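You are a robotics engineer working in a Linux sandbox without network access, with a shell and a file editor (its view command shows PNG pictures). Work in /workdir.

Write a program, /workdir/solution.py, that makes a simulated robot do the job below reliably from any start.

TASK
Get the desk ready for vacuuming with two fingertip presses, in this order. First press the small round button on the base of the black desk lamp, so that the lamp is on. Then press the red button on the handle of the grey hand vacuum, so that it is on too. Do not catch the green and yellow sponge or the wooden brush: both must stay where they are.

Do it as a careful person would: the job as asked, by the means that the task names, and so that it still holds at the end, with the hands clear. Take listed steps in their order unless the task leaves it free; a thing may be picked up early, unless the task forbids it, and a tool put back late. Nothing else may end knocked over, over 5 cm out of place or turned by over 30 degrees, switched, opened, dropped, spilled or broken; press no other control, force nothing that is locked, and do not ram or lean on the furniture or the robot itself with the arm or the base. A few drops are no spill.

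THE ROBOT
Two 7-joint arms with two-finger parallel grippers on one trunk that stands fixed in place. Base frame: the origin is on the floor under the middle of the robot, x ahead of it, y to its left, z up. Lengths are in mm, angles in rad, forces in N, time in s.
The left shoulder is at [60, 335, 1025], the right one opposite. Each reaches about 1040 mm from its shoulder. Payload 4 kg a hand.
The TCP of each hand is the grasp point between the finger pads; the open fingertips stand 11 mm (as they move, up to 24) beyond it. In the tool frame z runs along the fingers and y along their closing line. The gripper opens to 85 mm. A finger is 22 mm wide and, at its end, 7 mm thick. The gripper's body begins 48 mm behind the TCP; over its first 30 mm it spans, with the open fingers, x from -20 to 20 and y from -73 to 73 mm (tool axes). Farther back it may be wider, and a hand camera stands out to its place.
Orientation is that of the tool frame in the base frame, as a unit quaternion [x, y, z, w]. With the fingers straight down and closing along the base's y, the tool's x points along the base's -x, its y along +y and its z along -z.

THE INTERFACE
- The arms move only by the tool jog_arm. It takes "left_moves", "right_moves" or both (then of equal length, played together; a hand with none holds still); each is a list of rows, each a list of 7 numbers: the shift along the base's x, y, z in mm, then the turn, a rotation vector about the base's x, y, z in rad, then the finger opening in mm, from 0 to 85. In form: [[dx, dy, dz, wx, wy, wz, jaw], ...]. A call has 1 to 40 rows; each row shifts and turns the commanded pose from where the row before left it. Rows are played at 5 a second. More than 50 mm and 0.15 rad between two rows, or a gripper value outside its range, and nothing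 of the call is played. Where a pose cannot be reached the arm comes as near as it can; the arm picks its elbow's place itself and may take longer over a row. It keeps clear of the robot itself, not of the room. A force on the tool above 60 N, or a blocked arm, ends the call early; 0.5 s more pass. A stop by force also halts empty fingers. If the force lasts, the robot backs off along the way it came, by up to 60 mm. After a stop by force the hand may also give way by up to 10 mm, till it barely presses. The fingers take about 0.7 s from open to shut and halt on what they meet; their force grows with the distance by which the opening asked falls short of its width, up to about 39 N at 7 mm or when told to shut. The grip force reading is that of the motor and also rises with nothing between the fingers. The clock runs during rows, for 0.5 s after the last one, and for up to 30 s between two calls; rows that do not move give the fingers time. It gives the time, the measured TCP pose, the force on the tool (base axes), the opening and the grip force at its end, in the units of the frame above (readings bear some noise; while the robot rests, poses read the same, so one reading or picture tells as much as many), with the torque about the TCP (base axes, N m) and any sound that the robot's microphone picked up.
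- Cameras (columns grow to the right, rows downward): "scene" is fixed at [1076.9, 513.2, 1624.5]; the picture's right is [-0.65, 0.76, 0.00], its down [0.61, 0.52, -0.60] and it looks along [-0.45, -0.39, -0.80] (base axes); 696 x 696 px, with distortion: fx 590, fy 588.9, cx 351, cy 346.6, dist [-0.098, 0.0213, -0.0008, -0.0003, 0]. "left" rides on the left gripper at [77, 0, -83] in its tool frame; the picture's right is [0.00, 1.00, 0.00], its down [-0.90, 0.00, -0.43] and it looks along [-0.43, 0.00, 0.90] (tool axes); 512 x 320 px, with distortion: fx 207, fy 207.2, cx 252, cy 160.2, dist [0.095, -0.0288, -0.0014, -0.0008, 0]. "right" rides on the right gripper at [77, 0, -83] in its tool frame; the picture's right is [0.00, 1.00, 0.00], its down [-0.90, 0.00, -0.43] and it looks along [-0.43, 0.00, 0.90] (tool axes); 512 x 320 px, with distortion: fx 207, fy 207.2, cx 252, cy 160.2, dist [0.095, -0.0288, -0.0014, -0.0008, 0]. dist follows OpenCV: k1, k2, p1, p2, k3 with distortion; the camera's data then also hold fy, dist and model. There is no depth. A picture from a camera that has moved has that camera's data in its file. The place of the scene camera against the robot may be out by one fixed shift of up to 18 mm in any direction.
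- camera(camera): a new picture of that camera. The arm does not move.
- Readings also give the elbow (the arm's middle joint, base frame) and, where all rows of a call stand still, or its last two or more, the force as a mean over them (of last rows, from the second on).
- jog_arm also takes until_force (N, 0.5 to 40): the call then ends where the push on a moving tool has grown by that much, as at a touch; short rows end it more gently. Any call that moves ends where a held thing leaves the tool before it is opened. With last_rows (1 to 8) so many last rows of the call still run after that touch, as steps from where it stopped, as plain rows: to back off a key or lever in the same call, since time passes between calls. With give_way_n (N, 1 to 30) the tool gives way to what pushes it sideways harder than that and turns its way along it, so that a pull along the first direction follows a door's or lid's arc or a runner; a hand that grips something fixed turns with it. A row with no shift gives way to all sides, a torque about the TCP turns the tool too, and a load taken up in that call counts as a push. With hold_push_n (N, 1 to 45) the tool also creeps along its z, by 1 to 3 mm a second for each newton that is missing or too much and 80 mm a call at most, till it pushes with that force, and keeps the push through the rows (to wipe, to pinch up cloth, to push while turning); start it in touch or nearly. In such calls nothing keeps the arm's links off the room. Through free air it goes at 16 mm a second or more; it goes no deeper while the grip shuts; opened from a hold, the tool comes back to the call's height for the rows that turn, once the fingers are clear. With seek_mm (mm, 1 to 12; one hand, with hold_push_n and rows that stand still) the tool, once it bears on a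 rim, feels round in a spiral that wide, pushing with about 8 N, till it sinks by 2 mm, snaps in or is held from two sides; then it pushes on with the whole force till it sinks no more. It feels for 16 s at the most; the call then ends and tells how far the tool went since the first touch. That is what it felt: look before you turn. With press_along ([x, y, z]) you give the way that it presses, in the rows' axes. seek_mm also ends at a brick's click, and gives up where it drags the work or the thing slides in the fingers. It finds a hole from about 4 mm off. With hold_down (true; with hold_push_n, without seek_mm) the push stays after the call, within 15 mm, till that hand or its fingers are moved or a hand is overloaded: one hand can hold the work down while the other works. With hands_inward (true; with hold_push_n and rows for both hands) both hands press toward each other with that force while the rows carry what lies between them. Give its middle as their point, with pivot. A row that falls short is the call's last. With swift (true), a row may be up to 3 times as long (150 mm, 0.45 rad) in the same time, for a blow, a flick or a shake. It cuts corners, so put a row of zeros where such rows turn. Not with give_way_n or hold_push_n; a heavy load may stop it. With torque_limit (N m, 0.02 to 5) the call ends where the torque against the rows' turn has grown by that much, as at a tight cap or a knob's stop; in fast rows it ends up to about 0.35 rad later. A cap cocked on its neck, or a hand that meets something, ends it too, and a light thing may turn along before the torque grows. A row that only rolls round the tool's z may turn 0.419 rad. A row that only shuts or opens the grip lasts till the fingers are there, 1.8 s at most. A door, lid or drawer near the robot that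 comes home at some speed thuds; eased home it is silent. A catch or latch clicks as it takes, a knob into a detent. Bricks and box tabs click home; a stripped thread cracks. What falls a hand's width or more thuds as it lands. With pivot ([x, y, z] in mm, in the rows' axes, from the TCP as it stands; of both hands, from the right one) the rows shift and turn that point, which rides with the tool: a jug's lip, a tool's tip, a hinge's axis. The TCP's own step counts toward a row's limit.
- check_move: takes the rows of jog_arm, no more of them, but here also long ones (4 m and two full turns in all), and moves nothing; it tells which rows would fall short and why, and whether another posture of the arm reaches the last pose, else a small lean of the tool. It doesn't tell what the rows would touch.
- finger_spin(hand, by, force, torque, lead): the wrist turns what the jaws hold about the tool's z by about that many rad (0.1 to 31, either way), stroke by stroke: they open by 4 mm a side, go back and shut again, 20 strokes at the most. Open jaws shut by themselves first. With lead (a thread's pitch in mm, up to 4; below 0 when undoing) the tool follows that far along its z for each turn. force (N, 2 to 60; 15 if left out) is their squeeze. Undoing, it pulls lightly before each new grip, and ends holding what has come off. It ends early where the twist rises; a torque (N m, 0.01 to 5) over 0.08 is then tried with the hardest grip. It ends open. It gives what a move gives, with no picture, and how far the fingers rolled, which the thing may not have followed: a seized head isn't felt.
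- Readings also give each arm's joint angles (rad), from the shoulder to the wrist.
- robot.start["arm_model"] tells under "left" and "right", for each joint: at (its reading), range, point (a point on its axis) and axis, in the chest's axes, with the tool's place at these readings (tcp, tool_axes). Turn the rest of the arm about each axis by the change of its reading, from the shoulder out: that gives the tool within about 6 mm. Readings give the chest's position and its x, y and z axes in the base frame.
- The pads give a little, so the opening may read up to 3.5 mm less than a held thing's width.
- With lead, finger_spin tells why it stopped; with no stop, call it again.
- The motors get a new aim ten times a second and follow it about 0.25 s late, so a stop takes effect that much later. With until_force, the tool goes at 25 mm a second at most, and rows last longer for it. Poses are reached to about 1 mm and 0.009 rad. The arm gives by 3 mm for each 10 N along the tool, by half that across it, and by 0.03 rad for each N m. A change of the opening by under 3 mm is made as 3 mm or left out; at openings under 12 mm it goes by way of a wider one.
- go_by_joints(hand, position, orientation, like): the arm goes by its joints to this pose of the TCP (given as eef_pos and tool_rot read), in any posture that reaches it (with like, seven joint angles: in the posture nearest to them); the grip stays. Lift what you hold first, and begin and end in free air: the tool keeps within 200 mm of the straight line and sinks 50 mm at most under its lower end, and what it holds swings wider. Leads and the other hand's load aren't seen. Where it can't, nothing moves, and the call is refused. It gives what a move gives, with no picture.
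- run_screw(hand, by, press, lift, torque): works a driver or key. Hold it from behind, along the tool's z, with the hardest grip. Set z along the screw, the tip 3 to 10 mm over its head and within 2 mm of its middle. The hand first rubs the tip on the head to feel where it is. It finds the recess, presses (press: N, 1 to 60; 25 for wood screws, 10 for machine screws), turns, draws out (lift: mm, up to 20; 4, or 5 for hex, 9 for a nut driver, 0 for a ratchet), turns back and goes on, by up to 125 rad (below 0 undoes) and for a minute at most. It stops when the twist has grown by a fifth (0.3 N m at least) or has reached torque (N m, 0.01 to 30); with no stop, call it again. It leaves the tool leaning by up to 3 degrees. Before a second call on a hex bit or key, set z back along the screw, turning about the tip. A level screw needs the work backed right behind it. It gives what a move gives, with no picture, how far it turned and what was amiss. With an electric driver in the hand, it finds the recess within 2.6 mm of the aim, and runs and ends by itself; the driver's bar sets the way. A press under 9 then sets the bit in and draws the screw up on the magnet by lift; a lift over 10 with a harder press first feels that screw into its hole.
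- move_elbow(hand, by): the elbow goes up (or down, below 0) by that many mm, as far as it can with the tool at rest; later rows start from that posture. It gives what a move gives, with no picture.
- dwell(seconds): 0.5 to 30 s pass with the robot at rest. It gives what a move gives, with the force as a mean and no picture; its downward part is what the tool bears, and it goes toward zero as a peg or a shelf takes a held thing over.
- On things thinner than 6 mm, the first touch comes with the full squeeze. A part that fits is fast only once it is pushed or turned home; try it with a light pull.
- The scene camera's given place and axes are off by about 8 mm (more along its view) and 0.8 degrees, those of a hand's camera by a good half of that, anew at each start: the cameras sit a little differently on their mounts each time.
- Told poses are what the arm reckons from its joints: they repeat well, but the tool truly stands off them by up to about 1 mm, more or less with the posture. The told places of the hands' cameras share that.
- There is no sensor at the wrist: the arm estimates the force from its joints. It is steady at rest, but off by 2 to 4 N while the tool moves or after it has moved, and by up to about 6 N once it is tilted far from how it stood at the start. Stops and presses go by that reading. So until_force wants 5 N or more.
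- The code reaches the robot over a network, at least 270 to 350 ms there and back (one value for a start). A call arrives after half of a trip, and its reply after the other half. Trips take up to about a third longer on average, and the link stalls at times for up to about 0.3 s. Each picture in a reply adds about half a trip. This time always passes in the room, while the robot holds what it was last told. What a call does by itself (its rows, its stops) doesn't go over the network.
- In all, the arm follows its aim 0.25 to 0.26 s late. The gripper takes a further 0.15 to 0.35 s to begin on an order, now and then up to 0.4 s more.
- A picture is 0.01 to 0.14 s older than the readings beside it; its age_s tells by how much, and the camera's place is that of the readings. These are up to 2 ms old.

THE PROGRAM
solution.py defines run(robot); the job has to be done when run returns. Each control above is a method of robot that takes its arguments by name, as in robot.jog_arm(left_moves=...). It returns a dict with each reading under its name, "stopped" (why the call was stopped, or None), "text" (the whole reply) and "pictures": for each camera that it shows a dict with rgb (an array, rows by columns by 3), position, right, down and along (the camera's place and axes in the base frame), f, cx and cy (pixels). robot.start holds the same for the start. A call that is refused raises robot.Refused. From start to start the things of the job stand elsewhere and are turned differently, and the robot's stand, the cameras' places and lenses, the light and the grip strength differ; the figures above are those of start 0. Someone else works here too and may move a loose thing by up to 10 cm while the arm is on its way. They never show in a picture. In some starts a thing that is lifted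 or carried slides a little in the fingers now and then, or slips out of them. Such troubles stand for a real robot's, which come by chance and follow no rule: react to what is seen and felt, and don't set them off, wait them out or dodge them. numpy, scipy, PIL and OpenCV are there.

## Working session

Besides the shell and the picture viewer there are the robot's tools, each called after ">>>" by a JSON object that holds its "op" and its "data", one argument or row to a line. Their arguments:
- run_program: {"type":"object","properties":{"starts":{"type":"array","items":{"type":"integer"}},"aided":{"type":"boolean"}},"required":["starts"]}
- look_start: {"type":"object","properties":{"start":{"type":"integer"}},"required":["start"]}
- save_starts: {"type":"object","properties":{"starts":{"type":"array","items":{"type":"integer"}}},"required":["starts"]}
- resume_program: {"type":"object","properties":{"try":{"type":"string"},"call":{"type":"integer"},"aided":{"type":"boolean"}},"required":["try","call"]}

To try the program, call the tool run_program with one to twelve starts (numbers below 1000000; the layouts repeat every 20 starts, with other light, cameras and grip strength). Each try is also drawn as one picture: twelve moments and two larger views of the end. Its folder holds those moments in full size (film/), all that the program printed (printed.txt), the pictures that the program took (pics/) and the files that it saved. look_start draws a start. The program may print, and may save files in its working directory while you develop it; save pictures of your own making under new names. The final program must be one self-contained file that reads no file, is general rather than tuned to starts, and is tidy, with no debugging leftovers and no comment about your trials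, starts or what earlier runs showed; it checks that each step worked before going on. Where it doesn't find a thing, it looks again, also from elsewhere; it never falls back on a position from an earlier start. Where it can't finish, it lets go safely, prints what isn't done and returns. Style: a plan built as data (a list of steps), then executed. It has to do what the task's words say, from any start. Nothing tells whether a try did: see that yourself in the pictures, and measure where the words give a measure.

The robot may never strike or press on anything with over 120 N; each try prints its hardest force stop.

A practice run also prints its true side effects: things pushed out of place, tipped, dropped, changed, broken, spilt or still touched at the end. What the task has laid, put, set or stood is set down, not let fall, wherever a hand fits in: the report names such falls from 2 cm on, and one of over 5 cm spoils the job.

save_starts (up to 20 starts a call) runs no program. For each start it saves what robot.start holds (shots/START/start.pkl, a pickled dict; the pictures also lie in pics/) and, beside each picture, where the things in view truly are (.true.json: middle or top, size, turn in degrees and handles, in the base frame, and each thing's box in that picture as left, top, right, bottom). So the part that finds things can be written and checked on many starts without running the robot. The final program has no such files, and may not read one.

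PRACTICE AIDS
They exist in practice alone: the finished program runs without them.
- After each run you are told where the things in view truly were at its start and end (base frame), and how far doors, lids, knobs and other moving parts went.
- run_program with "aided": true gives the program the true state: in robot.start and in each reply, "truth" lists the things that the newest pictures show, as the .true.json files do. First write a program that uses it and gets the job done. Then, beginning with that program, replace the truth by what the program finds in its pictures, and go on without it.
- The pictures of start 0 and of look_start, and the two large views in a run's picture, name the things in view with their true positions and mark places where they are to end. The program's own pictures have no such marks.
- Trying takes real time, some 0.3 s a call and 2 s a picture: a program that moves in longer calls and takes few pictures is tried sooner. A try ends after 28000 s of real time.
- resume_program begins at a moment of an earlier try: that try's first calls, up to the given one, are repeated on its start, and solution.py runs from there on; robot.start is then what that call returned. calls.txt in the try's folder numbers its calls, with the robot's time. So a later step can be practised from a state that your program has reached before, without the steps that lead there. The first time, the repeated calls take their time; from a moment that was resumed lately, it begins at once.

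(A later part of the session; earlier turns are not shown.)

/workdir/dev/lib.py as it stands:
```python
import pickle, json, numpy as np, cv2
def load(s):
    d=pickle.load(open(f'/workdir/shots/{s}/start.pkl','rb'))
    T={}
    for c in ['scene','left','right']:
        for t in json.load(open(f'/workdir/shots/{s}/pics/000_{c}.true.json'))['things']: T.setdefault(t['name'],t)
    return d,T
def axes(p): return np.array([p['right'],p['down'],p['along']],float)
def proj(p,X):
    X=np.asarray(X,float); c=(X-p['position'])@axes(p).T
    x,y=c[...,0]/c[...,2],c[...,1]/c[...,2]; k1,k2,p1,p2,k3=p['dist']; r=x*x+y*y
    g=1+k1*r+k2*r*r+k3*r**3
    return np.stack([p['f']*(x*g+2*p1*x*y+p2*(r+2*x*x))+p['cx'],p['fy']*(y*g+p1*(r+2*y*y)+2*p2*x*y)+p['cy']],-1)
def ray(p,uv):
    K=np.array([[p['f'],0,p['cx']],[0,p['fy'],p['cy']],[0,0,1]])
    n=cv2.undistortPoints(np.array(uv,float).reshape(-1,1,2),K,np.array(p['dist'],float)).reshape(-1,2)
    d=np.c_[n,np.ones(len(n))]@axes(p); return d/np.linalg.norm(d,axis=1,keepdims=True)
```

View /workdir/runs/002_start0/film.png

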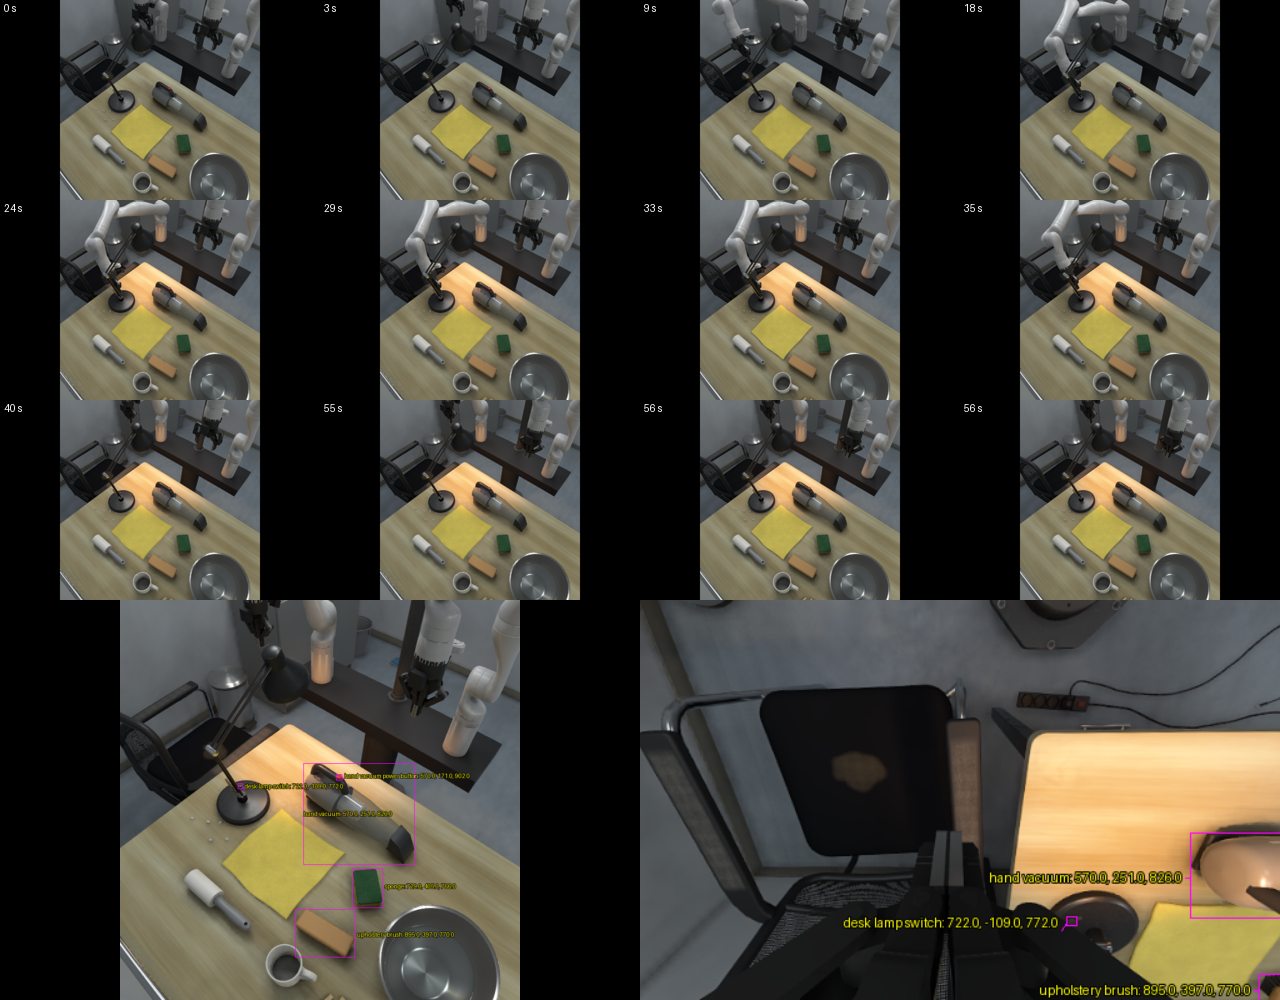

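```bash
cd /workdir; cat > solution.py <<'EOF'
import numpy as np, pickle, time
from scipy.spatial.transform import Rotation as Rot
DOWN=Rot.from_quat([0,1,0,0])
def run(robot):
    S={'r':robot.start}; log=[]
    C={h:(np.array(robot.start[h+'_eef_pos']),Rot.from_quat(robot.start[h+'_tool_rot'])) for h in('left','right')}
    def keep(r,tag,hand=None):
        if 'left_eef_pos' in r: S['r']=r
        log.append((tag,r))
        if hand: print(tag,r[hand+'_eef_pos'],r[hand+'_ft_force'],r.get('heard'),(r['stopped'] or '')[:30])
        return r
    def cam(c,tag): return keep(robot.camera(camera=c),tag)
    def go(hand,p,R,jaw,tag,step=40,**kw):
        p0,R0=C[hand]
        d=np.array(p)-p0; w=(R*R0.inv()).as_rotvec()
        n=int(max(1,np.ceil(np.linalg.norm(d)/step),np.ceil(np.linalg.norm(w)/.12)))
        rows=[[*(d/n),*(w/n),jaw]]*n
        r=keep(robot.jog_arm(**{hand+'_moves':[list(map(float,x)) for x in rows]},**kw),tag,hand)
        C[hand]=(np.array(r[hand+'_eef_pos']) if r['stopped'] else np.array(p,float),R)
        return r
    T={t['name']:t for t in robot.start['truth']}
    b=np.array(T['desk lamp switch']['handles'][0]); v=np.array(T['hand vacuum power button']['handles'][0])
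    print(b,v)
    r=robot.start; p=np.array(r['right_eef_pos'])
    go('right',[min(p[0],b[0]-380),min(p[1],b[1]-200),p[2]],DOWN,85,'back')
    R=Rot.from_rotvec([np.radians(25),0,0])*DOWN
    z=R.apply([0,0,1])
    go('right',[400,b[1]-200,1020],R,0,'a'); cam('right','R_a')
    go('right',[b[0]-40,b[1]-130,950],R,0,'b'); cam('right','R_b')
    edge=R.apply([0,-7,24])
    go('right',b-edge-z*80+[60,0,0],R,0,'c0'); cam('right','R_c0')
    go('right',b-edge-z*80,R,0,'c'); cam('right','R_c')
    go('right',b-edge-z*40,R,0,'d'); cam('right','R_d')
    go('right',b-edge-z*30+[40,0,0]+[0,-15,0],R,0,'d2'); cam('right','R_d2')
    go('right',b-edge+[0,0,20],R,0,'e'); cam('right','R_e')
    cam('scene','S_0')
    go('right',b-edge+[0,0,10],R,0,'f')
    go('right',b-edge+[0,0,-15],R,0,'press',step=1,until_force=10); cam('right','R_p')
    go('right',b-edge-z*40,R,0,'g'); cam('right','R_g')
    go('right',[b[0]-60,b[1]-130,950],R,0,'h')
    go('right',[380,b[1]-220,1050],DOWN,0,'i')
    cam('scene','S_1')
    go('left',[v[0]-60,v[1]+30,1060],DOWN,0,'la'); cam('left','L_a')
    go('left',v+[60,0,84],DOWN,0,'lb0'); cam('left','L_b0')
    go('left',v+[0,0,64],DOWN,0,'lb'); cam('left','L_b')
    go('left',v+[0,0,34],DOWN,0,'lc'); cam('left','L_c')
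    r=go('left',v+[0,0,6],DOWN,0,'ld',step=1,until_force=14); cam('left','L_p')
    print(r['text'],list(r))
    go('left',v+[0,0,64],DOWN,0,'le'); cam('left','L_e')
    go('left',v+[60,0,84],DOWN,0,'lb1'); cam('left','L_b1')
    print(keep(robot.dwell(seconds=3),'dw','left')['text'])
    go('left',[v[0]-60,v[1]+30,1060],DOWN,0,'la2'); cam('left','L_a2')
    cam('scene','S_2')
    pickle.dump(log,open('log.pkl','wb'))
EOF
```

```text
(no output)
```

>>> {"op": "run_program", "data": {
  "starts": [16],
  "aided": true
}}

```text
start 16: the program ran to its end; ended at 55 s after 42 calls; force stops 0; side effects: none; picture: runs/003_start16/film.png
truly, at the start (base frame, mm): desk lamp switch middle [672.0, -209.0, 772.0], slid to -0.0 (shut 0.0, open 2.0); hand vacuum power button middle [520.0, 71.0, 902.0], slid to -0.0 (shut 0.0, open 2.0); sponge middle [650.0, 272.0, 766.0]; upholstery brush middle [780.0, 310.0, 770.0], turned -103.0 degrees; hand vacuum middle [520.0, 151.0, 826.0], turned -90.0 degrees; desk lamp middle [600.0, -163.0, 978.0], turned -90.0 degrees
truly, at the end (base frame, mm): desk lamp switch middle [672.0, -209.0, 772.0], slid to -0.0 (shut 0.0, open 2.0); hand vacuum power button middle [520.0, 71.0, 902.0], slid to -0.0 (shut 0.0, open 2.0); sponge middle [650.0, 272.0, 766.0]; upholstery brush middle [780.0, 310.0, 770.0], turned -103.0 degrees; hand vacuum middle [520.0, 151.0, 826.0], turned -90.0 degrees; desk lamp middle [600.0, -163.0, 978.0], turned -90.0 degrees; yellow dusting cloth middle [762.0, 69.0, 752.0], its own corners [[627.0, 192.0, 752.0], [636.0, -57.0, 753.0], [888.0, -51.0, 752.0], [879.0, 199.0, 753.0]], 100% lying open
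truly, parts that move: desk lamp switch slides from 0 (shut) to 2 (open) mm: -0 at the start, -0 to 2 on the way, -0 at the end; hand vacuum power button slides from 0 (shut) to 2 (open) mm: -0 at the start, -0 to 2 on the way, -0 at the end
.1, -1.3, 0.6] None 
ld [520.4, 70.2, 925.5] [-0.4, -1.1, 2.5] click stopped in row 23 (left hand):
clock: 44.6
left_eef_pos: [520.4, 70.2, 925.5]
left_tool_rot: [0.002, 1.0, -0.003, 0.002]
left_ft_force: [-0.4, -1.1, 2.5]
left_moment: [0.32, 0.12, -0.04]
left_finger_gap: 0.0
left_grasp_force: 15.4
left_joint angles: [0.469, 0.616, -0.066, 1.393, 0.04, 1.127, 2.602]
left_elbow: [279.0, 225.0, 1368.2]
right_eef_pos: [380.0, -429.8, 1048.5]
right_tool_rot: [0.001, 1.0, 0.003, 0.001]
right_ft_force: [1.1, -0.8, -0.1]
right_moment: [0.21, 0.41, -0.04]
right_finger_gap: 0.0
right_grasp_force: 19.2
right_joint angles: [-1.356, 0.648, -1.749, 1.742, 0.632, 1.536, 2.679]
right_elbow: [100.0, -576.1, 1364.0]
left joints allow a turn about the tool's z of: [1.222, -6.283]
chest position: [-0.1, 0.0, 1024.8]
chest axes: [[1.0, 0.0, 0.0001], [0.0, 1.0, 0.0], [-0.0001, 0.0, 1.0]]
heard: click
stopped in row 23 (left hand): the force on the tool changed by as much as was asked; the commanded pose now lies on the row's line, as far along as the tool got ['stopped', 'text', 'clock', 'left_eef_pos', 'left_tool_rot', 'left_ft_force', 'left_moment', 'left_finger_gap', 'left_grasp_force', 'left_joint angles', 'left_elbow', 'right_eef_pos', 'right_tool_rot', 'right_ft_force', 'right_moment', 'right_finger_gap', 'right_grasp_force', 'right_joint angles', 'right_elbow', "left joints allow a turn about the tool's z of", 'chest position', 'chest axes', 'heard', 'stopped in row 23 (left hand)', 'truth', 'pictures']
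le [519.7, 72.2, 966.7] [0.4, -0.5, -0.6] None 
lb1 [579.8, 71.8, 986.7] [-0.1, -0.9, -0.2] None 
dw [579.5, 71.9, 986.8] [-0.2, -0.8, -0.2] None 
clock: 52.2
left_eef_pos: [579.5, 71.9, 986.8]
left_tool_rot: [0.002, 1.0, -0.003, 0.001]
left_ft_force: [-0.2, -0.8, -0.2]
left_mean force: [-0.13, -0.77, -0.24]
left_moment: [0.03, 0.05, -0.08]
left_finger_gap: 0.0
left_grasp_force: 20.2
left_joint angles: [0.421, 0.696, -0.079, 1.042, 0.049, 1.401, 2.656]
left_elbow: [308.1, 225.1, 1348.0]
right_eef_pos: [380.1, -429.8, 1048.4]
right_tool_rot: [0.001, 1.0, 0.003, 0.001]
right_ft_force: [1.3, -0.7, -0.6]
right_mean force: [1.24, -0.86, -0.59]
right_moment: [0.16, 0.42, -0.1]
right_finger_gap: 0.0
right_grasp_force: 18.4
right_joint angles: [-1.356, 0.648, -1.749, 1.742, 0.632, 1.536, 2.679]
right_elbow: [100.0, -576.1, 1364.0]
chest position: [0.0, 0.0, 1024.8]
chest axes: [[1.0, 0.0, 0.0], [0.0, 1.0, 0.0], [0.0, 0.0, 1.0]]
la2 [459.1, 102.0, 1059.1] [0.2, -0.8, -0.9] None
```

```bash
cd /workdir/dev; head -22 ../runs/003_start16/printed.txt; cat >> lib.py <<'EOF'
def pics(run):
    out={}
    for tag,r in pickle.load(open(f'/workdir/runs/{run}/log.pkl','rb')):
        for c,p in r.get('pictures',{}).items(): out[tag]=p
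    return out
def montage(ims,cols,path,labels=None):
    h=max(i.shape[0] for i in ims); w=max(i.shape[1] for i in ims); rows=-(-len(ims)//cols)
    M=np.zeros((rows*h,cols*w,3),'u1')
    for k,i in enumerate(ims):
        if i.ndim==2: i=np.dstack([i]*3)
        i=np.ascontiguousarray(i.astype('u1'))
        if labels: cv2.putText(i,str(labels[k]),(3,13),0,.45,(255,0,255),1)
        M[k//cols*h:k//cols*h+i.shape[0],k%cols*w:k%cols*w+i.shape[1]]=i
    cv2.imwrite(path,M[...,::-1])
def gam(i,g=.6): return (255*(np.clip(i,0,255)/255.)**g).astype('u1')
EOF
python3 -c "
from lib import *
P=pics('003_start16')
k=[t for t in P if t[0]=='R']; montage([gam(P[t]['rgb'],.7) for t in k],3,'/tmp/a.png',k)
k=[t for t in P if t[0]=='L']; montage([P[t]['rgb'] for t in k],3,'/tmp/b.png',k)
"
```

```text
[ 672. -209.  775.] [520.  71. 904.]
back [291.8, -408.9, 1152.4] [0.5, 0.5, -0.8] None 
a [400.0, -408.1, 1020.1] [0.5, -1.3, -0.3] None 
b [632.2, -339.2, 949.9] [1.7, -1.3, -0.2] None 
c0 [731.4, -246.3, 872.3] [1.7, -0.4, -0.4] None 
c [672.3, -246.0, 872.6] [1.1, -1.3, -0.1] None 
d [672.9, -229.3, 836.1] [2.0, -0.8, -0.1] None 
d2 [712.1, -240.9, 828.0] [1.9, -1.2, -1.0] None 
e [672.3, -212.4, 820.1] [1.1, -1.2, 0.3] None 
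f [672.1, -211.7, 809.9] [0.5, -1.1, -0.1] None 
press [672.4, -212.0, 795.7] [0.7, -1.3, 2.6] click stopped in row 22 (right hand)
g [671.0, -230.7, 834.7] [2.4, 0.1, -0.3] None 
h [611.6, -339.9, 948.9] [2.2, -0.4, 0.2] None 
i [379.3, -430.0, 1048.7] [0.9, -0.8, -0.7] None 
la [460.6, 101.2, 1060.6] [-0.1, -0.7, 0.4] None 
lb0 [580.3, 71.1, 988.0] [0.1, -1.7, 1.2] None 
lb [519.3, 70.9, 968.3] [-1.0, -0.6, 0.2] None 
lc [519.9, 71.9, 938.5] [0.1, -1.3, 0.6] None 
ld [520.4, 70.2, 925.5] [-0.4, -1.1, 2.5] click stopped in row 23 (left hand):
clock: 44.6
left_eef_pos: [520.4, 70.2, 925.5]
left_tool_rot: [0.002, 1.0, -0.003, 0.002]
```

View /tmp/a.png

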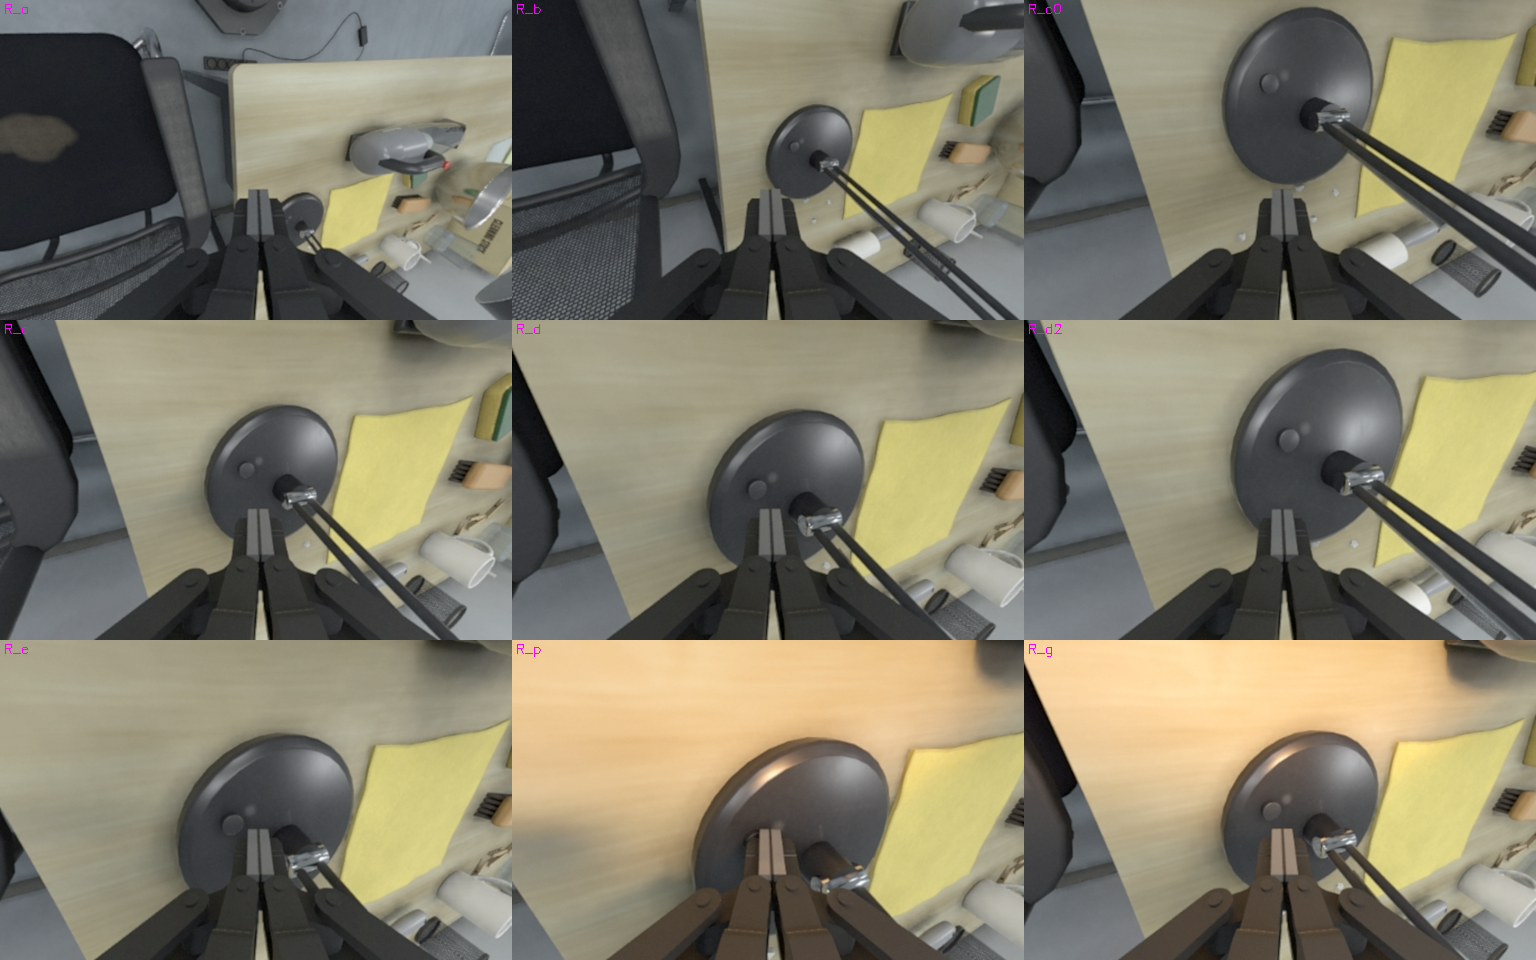

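View /tmp/b.png

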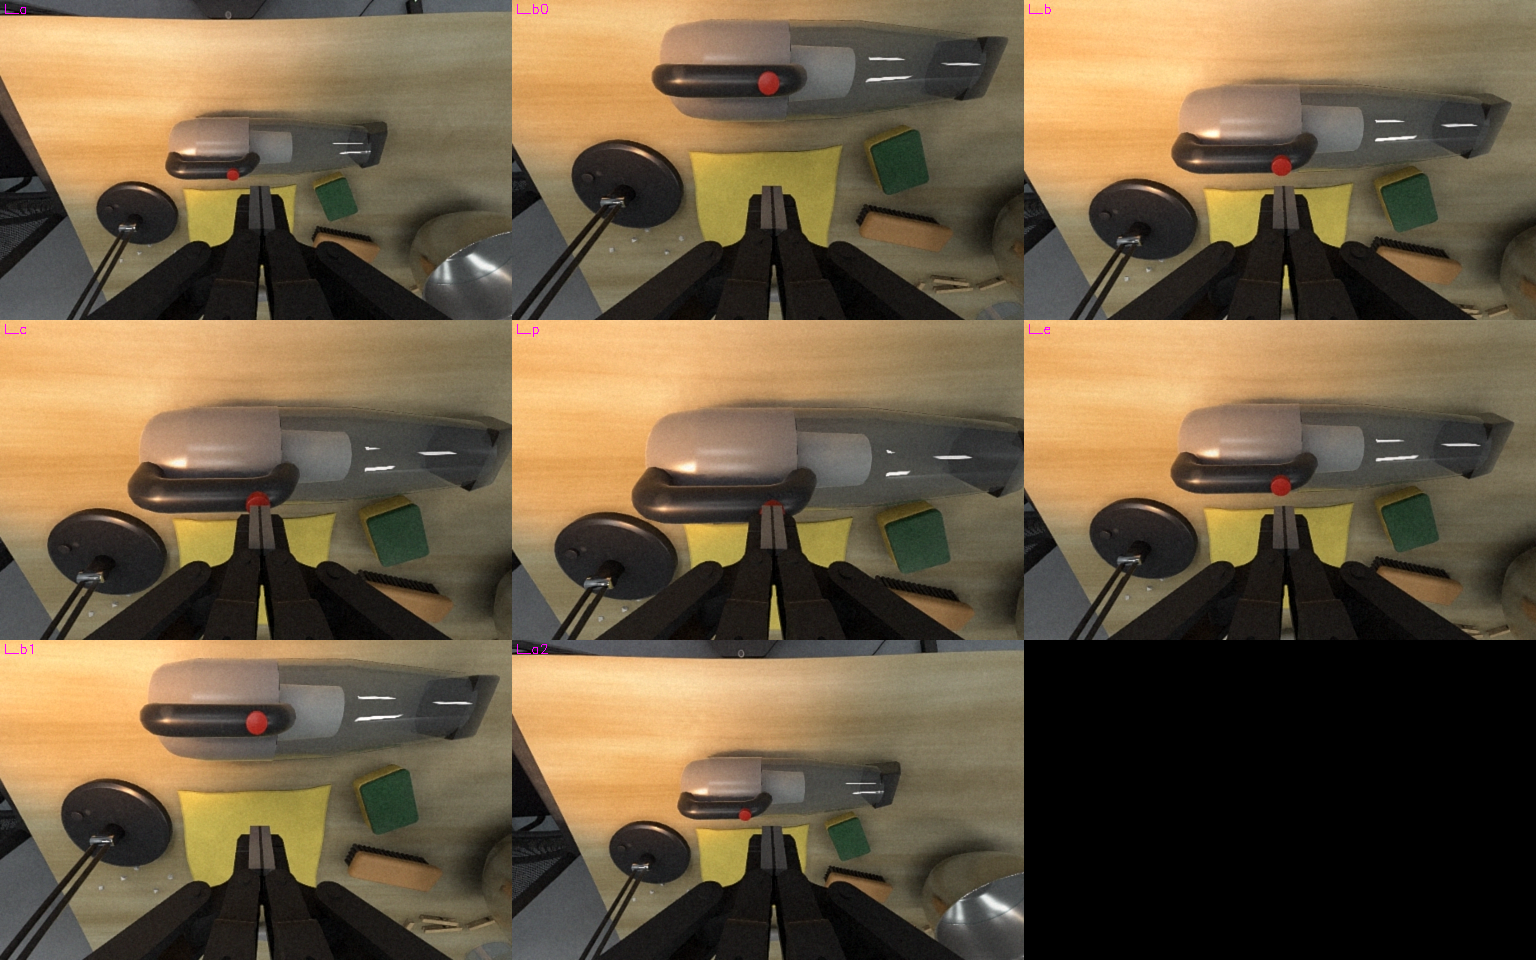

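```bash
cd /workdir/dev; python3 -c "
from lib import *
P=pics('003_start16')
z=lambda t,x0,y0,x1,y1,s=4:gam(cv2.resize(P[t]['rgb'][y0:y1,x0:x1],None,fx=s,fy=s,interpolation=cv2.INTER_CUBIC),.7)
montage([z('L_b0',130,30,310,120),z('L_b1',130,30,310,120),z('L_b',140,100,320,190),z('L_e',140,100,320,190),z('R_c0',200,50,380,140),z('R_g',200,140,380,230)],2,'/tmp/a.png',['before','after','before','after','lamp off','lamp on'])
"
```

```text
(no output)
```

View /tmp/a.png

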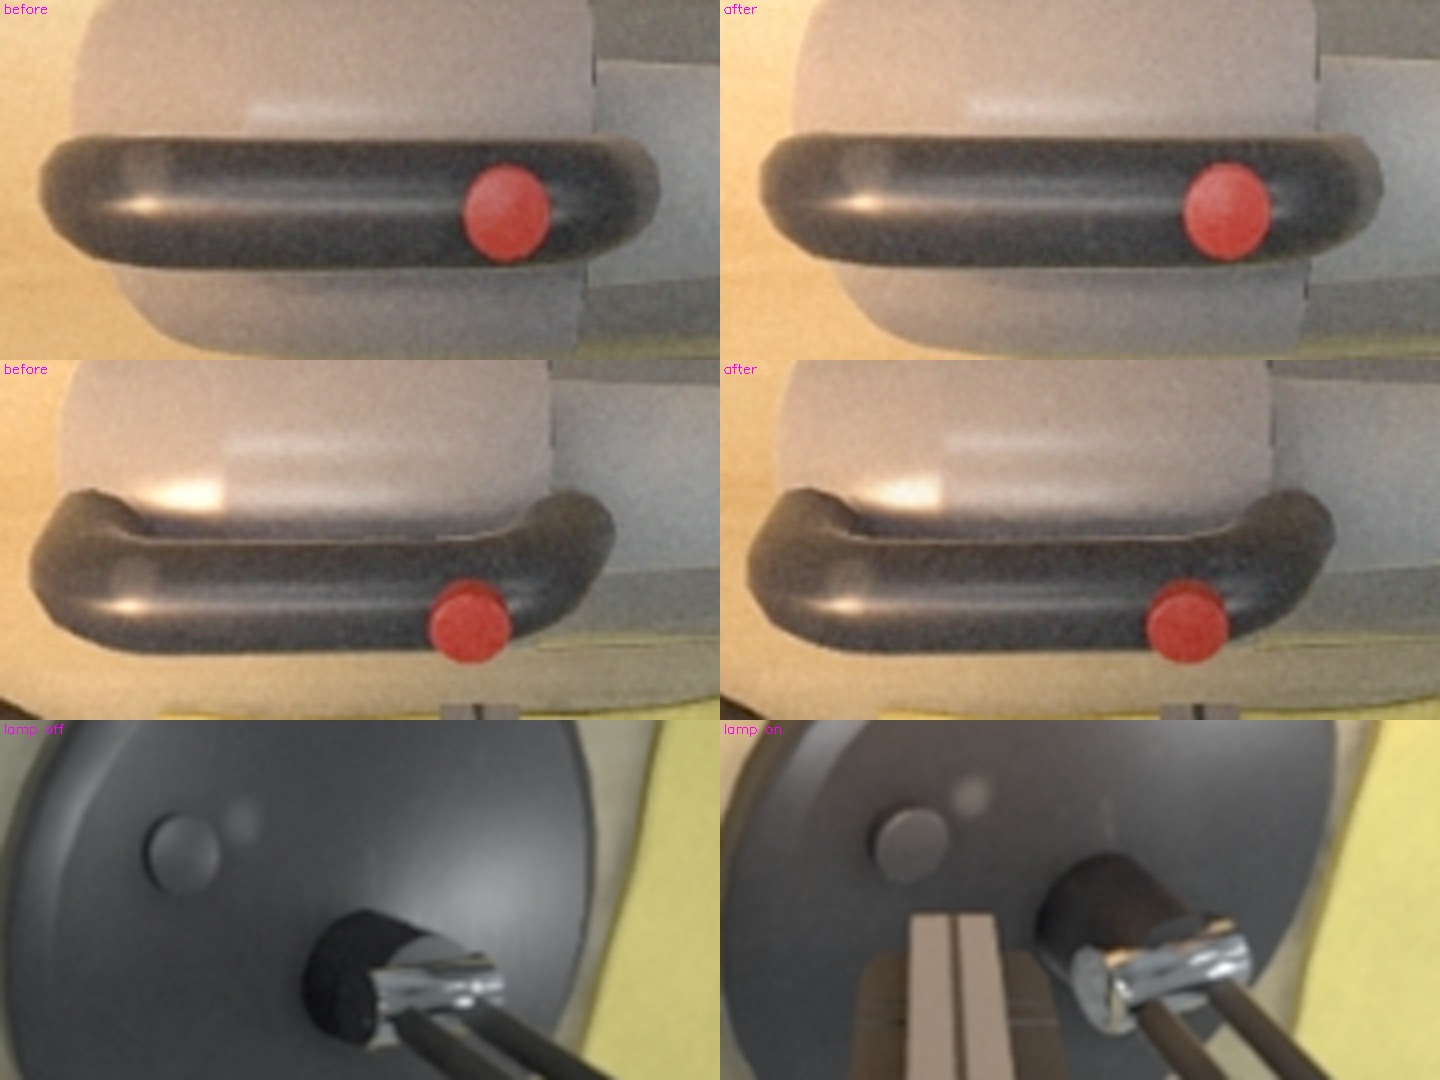

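```bash
cd /workdir/dev; cat > chair.py <<'EOF'
from lib import *
from scipy.optimize import least_squares
# space carving of dark voxels, in the lamp's frame, over all scene views
xs=np.arange(-450,350,10.);ys=np.arange(-800,-130,10.);zs=np.arange(-150,500,10.)
G=np.stack(np.meshgrid(xs,ys,zs,indexing='ij'),-1)
seen=np.zeros(G.shape[:3]);dark=seen.copy()
for s in range(20):
    d,T=load(s); b=np.array(T['desk lamp switch']['centre'])+[30,46,0]; b[2]=750
    for c in('scene','right'):
        p=d['pictures'][c]; g=cv2.cvtColor(p['rgb'],cv2.COLOR_RGB2GRAY); g=cv2.erode(g,np.ones((7,7) if c=='scene' else (3,3),'u1'))
        X=G+b; cc=(X-p['position'])@axes(p).T; uv=proj(p,X); h,w=g.shape
        ok=(cc[...,2]>50)&(np.abs(cc[...,0]/cc[...,2])<1.3)&(np.abs(cc[...,1]/cc[...,2])<1)&(uv[...,0]>0)&(uv[...,0]<w-1)&(uv[...,1]>0)&(uv[...,1]<h-1)
        v=g[np.clip(uv[...,1],0,h-1).astype(int),np.clip(uv[...,0],0,w-1).astype(int)]
        seen+=ok; dark+=ok&(v<50)
occ=(seen>=6)&(dark>=seen*.93)
for k in range(0,len(zs),3):
    o=occ[:,:,k]
    if o.any():
        i,j=np.nonzero(o); m=j>=j.max()-2; print(zs[k],'x',xs[i.min()],xs[i.max()],'ymax',ys[j.max()],'at x',xs[i[m]].min(),xs[i[m]].max())
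P=pics('003_start16'); a,b=P['S_1']['rgb'].astype(float),P['S_2']['rgb'].astype(float)
montage([gam(a[270:460,270:510].repeat(2,0).repeat(2,1)),gam(b[270:460,270:510].repeat(2,0).repeat(2,1)),np.clip(128+4*(b-a),0,255)[270:460,270:510].repeat(2,0).repeat(2,1)],3,'/tmp/a.png')
EOF
python3 chair.py
```

```text
-150.0 x -340.0 160.0 ymax -230.0 at x 30.0 60.0
-120.0 x -310.0 150.0 ymax -220.0 at x 30.0 60.0
-90.0 x -280.0 140.0 ymax -270.0 at x -110.0 110.0
-60.0 x -260.0 130.0 ymax -230.0 at x -30.0 60.0
-30.0 x -240.0 130.0 ymax -210.0 at x -70.0 20.0
0.0 x -60.0 140.0 ymax -210.0 at x -60.0 0.0
30.0 x -80.0 140.0 ymax -250.0 at x 0.0 100.0
60.0 x -120.0 140.0 ymax -250.0 at x 0.0 100.0
90.0 x -130.0 140.0 ymax -250.0 at x 10.0 100.0
120.0 x -130.0 150.0 ymax -250.0 at x 30.0 90.0
150.0 x -10.0 140.0 ymax -250.0 at x 50.0 110.0
180.0 x 60.0 140.0 ymax -260.0 at x 60.0 100.0
210.0 x 80.0 130.0 ymax -270.0 at x 80.0 90.0
240.0 x 90.0 120.0 ymax -270.0 at x 90.0 100.0
```

View /tmp/a.png

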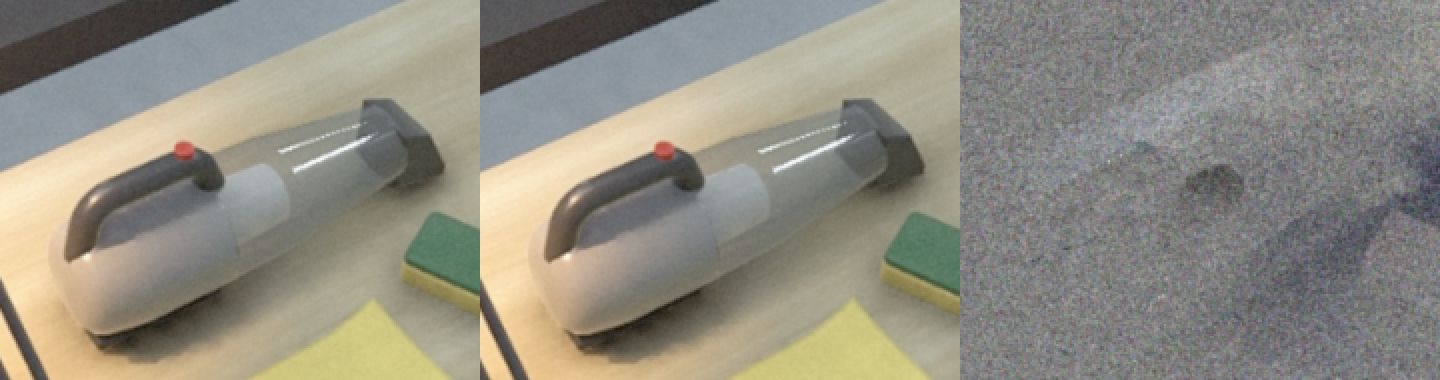

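>>> {"op": "save_starts", "data": {
  "starts": [20,21,22,23,24,25,26,27,28,29,30,31,32,33,34,35,36,37,38,39]
}}

```text
shots/20: start.pkl, pics/000_scene.true.json, pics/000_right.true.json, pics/000_left.true.json
shots/21: start.pkl, pics/000_scene.true.json, pics/000_right.true.json, pics/000_left.true.json
shots/22: start.pkl, pics/000_scene.true.json, pics/000_right.true.json, pics/000_left.true.json
shots/23: start.pkl, pics/000_scene.true.json, pics/000_right.true.json, pics/000_left.true.json
shots/24: start.pkl, pics/000_scene.true.json, pics/000_right.true.json, pics/000_left.true.json
shots/25: start.pkl, pics/000_scene.true.json, pics/000_right.true.json, pics/000_left.true.json
shots/26: start.pkl, pics/000_scene.true.json, pics/000_right.true.json, pics/000_left.true.json
shots/27: start.pkl, pics/000_scene.true.json, pics/000_right.true.json, pics/000_left.true.json
shots/28: start.pkl, pics/000_scene.true.json, pics/000_right.true.json, pics/000_left.true.json
shots/29: start.pkl, pics/000_scene.true.json, pics/000_right.true.json, pics/000_left.true.json
shots/30: start.pkl, pics/000_scene.true.json, pics/000_right.true.json, pics/000_left.true.json
shots/31: start.pkl, pics/000_scene.true.json, pics/000_right.true.json, pics/000_left.true.json
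shots/32: start.pkl, pics/000_scene.true.json, pics/000_right.true.json, pics/000_left.true.json
shots/33: start.pkl, pics/000_scene.true.json, pics/000_right.true.json, pics/000_left.true.json
shots/34: start.pkl, pics/000_scene.true.json, pics/000_right.true.json, pics/000_left.true.json
shots/35: start.pkl, pics/000_scene.true.json, pics/000_right.true.json, pics/000_left.true.json
shots/36: start.pkl, pics/000_scene.true.json, pics/000_right.true.json, pics/000_left.true.json
shots/37: start.pkl, pics/000_scene.true.json, pics/000_right.true.json, pics/000_left.true.json
shots/38: start.pkl, pics/000_scene.true.json, pics/000_right.true.json, pics/000_left.true.json
shots/39: start.pkl, pics/000_scene.true.json, pics/000_right.true.json, pics/000_left.true.json
```

>>> {"op": "save_starts", "data": {
  "starts": [40,41,42,43,44,45,46,47,48,49,50,51,52,53,54,55,56,57,58,59]
}}

```text
shots/40: start.pkl, pics/000_scene.true.json, pics/000_right.true.json, pics/000_left.true.json
shots/41: start.pkl, pics/000_scene.true.json, pics/000_right.true.json, pics/000_left.true.json
shots/42: start.pkl, pics/000_scene.true.json, pics/000_right.true.json, pics/000_left.true.json
shots/43: start.pkl, pics/000_scene.true.json, pics/000_right.true.json, pics/000_left.true.json
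shots/44: start.pkl, pics/000_scene.true.json, pics/000_right.true.json, pics/000_left.true.json
shots/45: start.pkl, pics/000_scene.true.json, pics/000_right.true.json, pics/000_left.true.json
shots/46: start.pkl, pics/000_scene.true.json, pics/000_right.true.json, pics/000_left.true.json
shots/47: start.pkl, pics/000_scene.true.json, pics/000_right.true.json, pics/000_left.true.json
shots/48: start.pkl, pics/000_scene.true.json, pics/000_right.true.json, pics/000_left.true.json
shots/49: start.pkl, pics/000_scene.true.json, pics/000_right.true.json, pics/000_left.true.json
shots/50: start.pkl, pics/000_scene.true.json, pics/000_right.true.json, pics/000_left.true.json
shots/51: start.pkl, pics/000_scene.true.json, pics/000_right.true.json, pics/000_left.true.json
shots/52: start.pkl, pics/000_scene.true.json, pics/000_right.true.json, pics/000_left.true.json
shots/53: start.pkl, pics/000_scene.true.json, pics/000_right.true.json, pics/000_left.true.json
shots/54: start.pkl, pics/000_scene.true.json, pics/000_right.true.json, pics/000_left.true.json
shots/55: start.pkl, pics/000_scene.true.json, pics/000_right.true.json, pics/000_left.true.json
shots/56: start.pkl, pics/000_scene.true.json, pics/000_right.true.json, pics/000_left.true.json
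shots/57: start.pkl, pics/000_scene.true.json, pics/000_right.true.json, pics/000_left.true.json
shots/58: start.pkl, pics/000_scene.true.json, pics/000_right.true.json, pics/000_left.true.json
shots/59: start.pkl, pics/000_scene.true.json, pics/000_right.true.json, pics/000_left.true.json
```

```bash
cd /workdir/dev; python3 -c "
from lib import *
from scipy.spatial.transform import Rotation as Rot
for s in list(range(0,60,3)):
    d,T=load(s); p=d['pictures']['right']; R=Rot.from_quat(d['right_tool_rot']).as_matrix()
    print(s,T['desk lamp switch']['centre'],T['hand vacuum power button']['centre'],d['right_eef_pos'],d['pictures']['scene']['position'],(R.T@(p['position']-d['right_eef_pos'])).round(1),p['f'],p['cx'],p['cy'],p['dist'][:2])
montage([cv2.resize(load(s)[0]['pictures']['scene']['rgb'],(232,232),interpolation=cv2.INTER_AREA) for s in range(20,60)],7,'/tmp/a.png',list(range(20,60)))
P=pics('003_start16')
z=lambda t:gam(cv2.resize(P[t]['rgb'][170:260,220:300],None,fx=6,fy=6,interpolation=cv2.INTER_CUBIC),.7)
montage([z('R_b'),z('R_c0'),z('L_b')],3,'/tmp/b.png')
"
```

```text
0 [722.0, -109.0, 772.0] [570.0, 171.0, 902.0] [432.3, -153.9, 1092.0] [1076.9  513.2 1624.5] [ 76.3  -1.7 -83.1] 207.0 252.0 160.2 [ 0.095  -0.0288]
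3 [722.0, -209.0, 772.0] [570.0, 71.0, 902.0] [411.0, -206.1, 1091.7] [1003.2 -573.5 1899.2] [ 78.6   1.  -82.8] 207.0 252.0 160.2 [ 0.095  -0.0288]
6 [772.0, -109.0, 772.0] [620.0, 171.0, 902.0] [340.1, -158.8, 1185.2] [1121.6 -300.5 1603.8] [ 77.6  -1.2 -83.1] 207.0 252.0 160.2 [ 0.095  -0.0288]
9 [772.0, -159.0, 772.0] [620.0, 121.0, 902.0] [308.5, -576.7, 1191.3] [1018.8 -612.3 1802.4] [ 75.3   0.4 -82.1] 207.0 252.0 160.2 [ 0.095  -0.0288]
12 [772.0, -159.0, 772.0] [620.0, 121.0, 902.0] [399.6, -227.9, 1138.9] [1028.  -381.5 1571.5] [ 76.5  -1.7 -82.6] 207.0 252.0 160.2 [ 0.095  -0.0288]
15 [722.0, -159.0, 772.0] [570.0, 121.0, 902.0] [400.7, -225.7, 1110.6] [1045.3 -155.9 1654. ] [ 75.8  -1.1 -82.7] 207.0 252.0 160.2 [ 0.095  -0.0288]
18 [722.0, -109.0, 772.0] [570.0, 171.0, 902.0] [325.8, -557.9, 1182.0] [ 965.2 -589.4 1815.1] [ 77.3   1.9 -82.8] 207.0 252.0 160.2 [ 0.095  -0.0288]
21 [722.0, -109.0, 772.0] [570.0, 171.0, 902.0] [437.5, -143.1, 1088.8] [1069.2 -216.6 1541.4] [ 78.7  -0.3 -82.4] 207.0 252.0 160.2 [ 0.095  -0.0288]
24 [772.0, -159.0, 772.0] [620.0, 121.0, 902.0] [307.7, -577.7, 1192.8] [1109.3 -551.6 1807.3] [ 75.1  -1.1 -82.8] 207.0 252.0 160.2 [ 0.095  -0.0288]
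27 [672.0, -159.0, 772.0] [520.0, 121.0, 902.0] [347.0, -145.6, 1159.9] [ 800.4 -380.8 1627.7] [ 77.8  -1.7 -82.8] 207.0 252.0 160.2 [ 0.095  -0.0288]
30 [722.0, -209.0, 772.0] [570.0, 71.0, 902.0] [412.3, -203.2, 1127.7] [ 854.3  506.7 1644.3] [ 78.2   0.4 -82.9] 207.0 252.0 160.2 [ 0.095  -0.0288]
33 [722.0, -159.0, 772.0] [570.0, 121.0, 902.0] [347.3, -144.3, 1177.3] [1054.9 -456.3 1430.9] [ 76.    1.5 -82.6] 207.0 252.0 160.2 [ 0.095  -0.0288]
36 [672.0, -209.0, 772.0] [520.0, 71.0, 902.0] [401.0, -225.2, 1113.5] [1012.6  497.3 1534.9] [ 77.3  -1.5 -83. ] 207.0 252.0 160.2 [ 0.095  -0.0288]
39 [672.0, -159.0, 772.0] [520.0, 121.0, 902.0] [338.8, -163.3, 1181.0] [ 951.4 -269.3 1592. ] [ 75.2   0.7 -83. ] 207.0 252.0 160.2 [ 0.095  -0.0288]
42 [672.0, -159.0, 772.0] [520.0, 121.0, 902.0] [412.4, -203.5, 1143.3] [1038.6 -344.2 1534.7] [ 77.    1.4 -82.5] 207.0 252.0 160.2 [ 0.095  -0.0288]
45 [772.0, -159.0, 772.0] [620.0, 121.0, 902.0] [420.1, -186.9, 1132.7] [1143.8  -37.8 1647.6] [ 76.5   1.2 -82.7] 207.0 252.0 160.2 [ 0.095  -0.0288]
48 [722.0, -159.0, 772.0] [570.0, 121.0, 902.0] [427.4, -171.3, 1139.1] [ 929.2 -746.5 1751. ] [ 75.2   0.6 -82.7] 207.0 252.0 160.2 [ 0.095  -0.0288]
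51 [722.0, -209.0, 772.0] [570.0, 71.0, 902.0] [398.9, -228.1, 1115.8] [ 689.1 -686.8 1899. ] [ 77.1  -1.5 -82.7] 207.0 252.0 160.2 [ 0.095  -0.0288]
54 [772.0, -159.0, 772.0] [620.0, 121.0, 902.0] [411.8, -206.0, 1145.9] [1146.6 -446.7 1910.4] [ 75.2  -0.6 -82.8] 207.0 252.0 160.2 [ 0.095  -0.0288]
57 [722.0, -209.0, 772.0] [570.0, 71.0, 902.0] [393.5, -239.1, 1148.7] [1041.5 -338.  1563.4] [ 78.1   1.1 -82.8] 207.0 252.0 160.2 [ 0.095  -0.0288]
```

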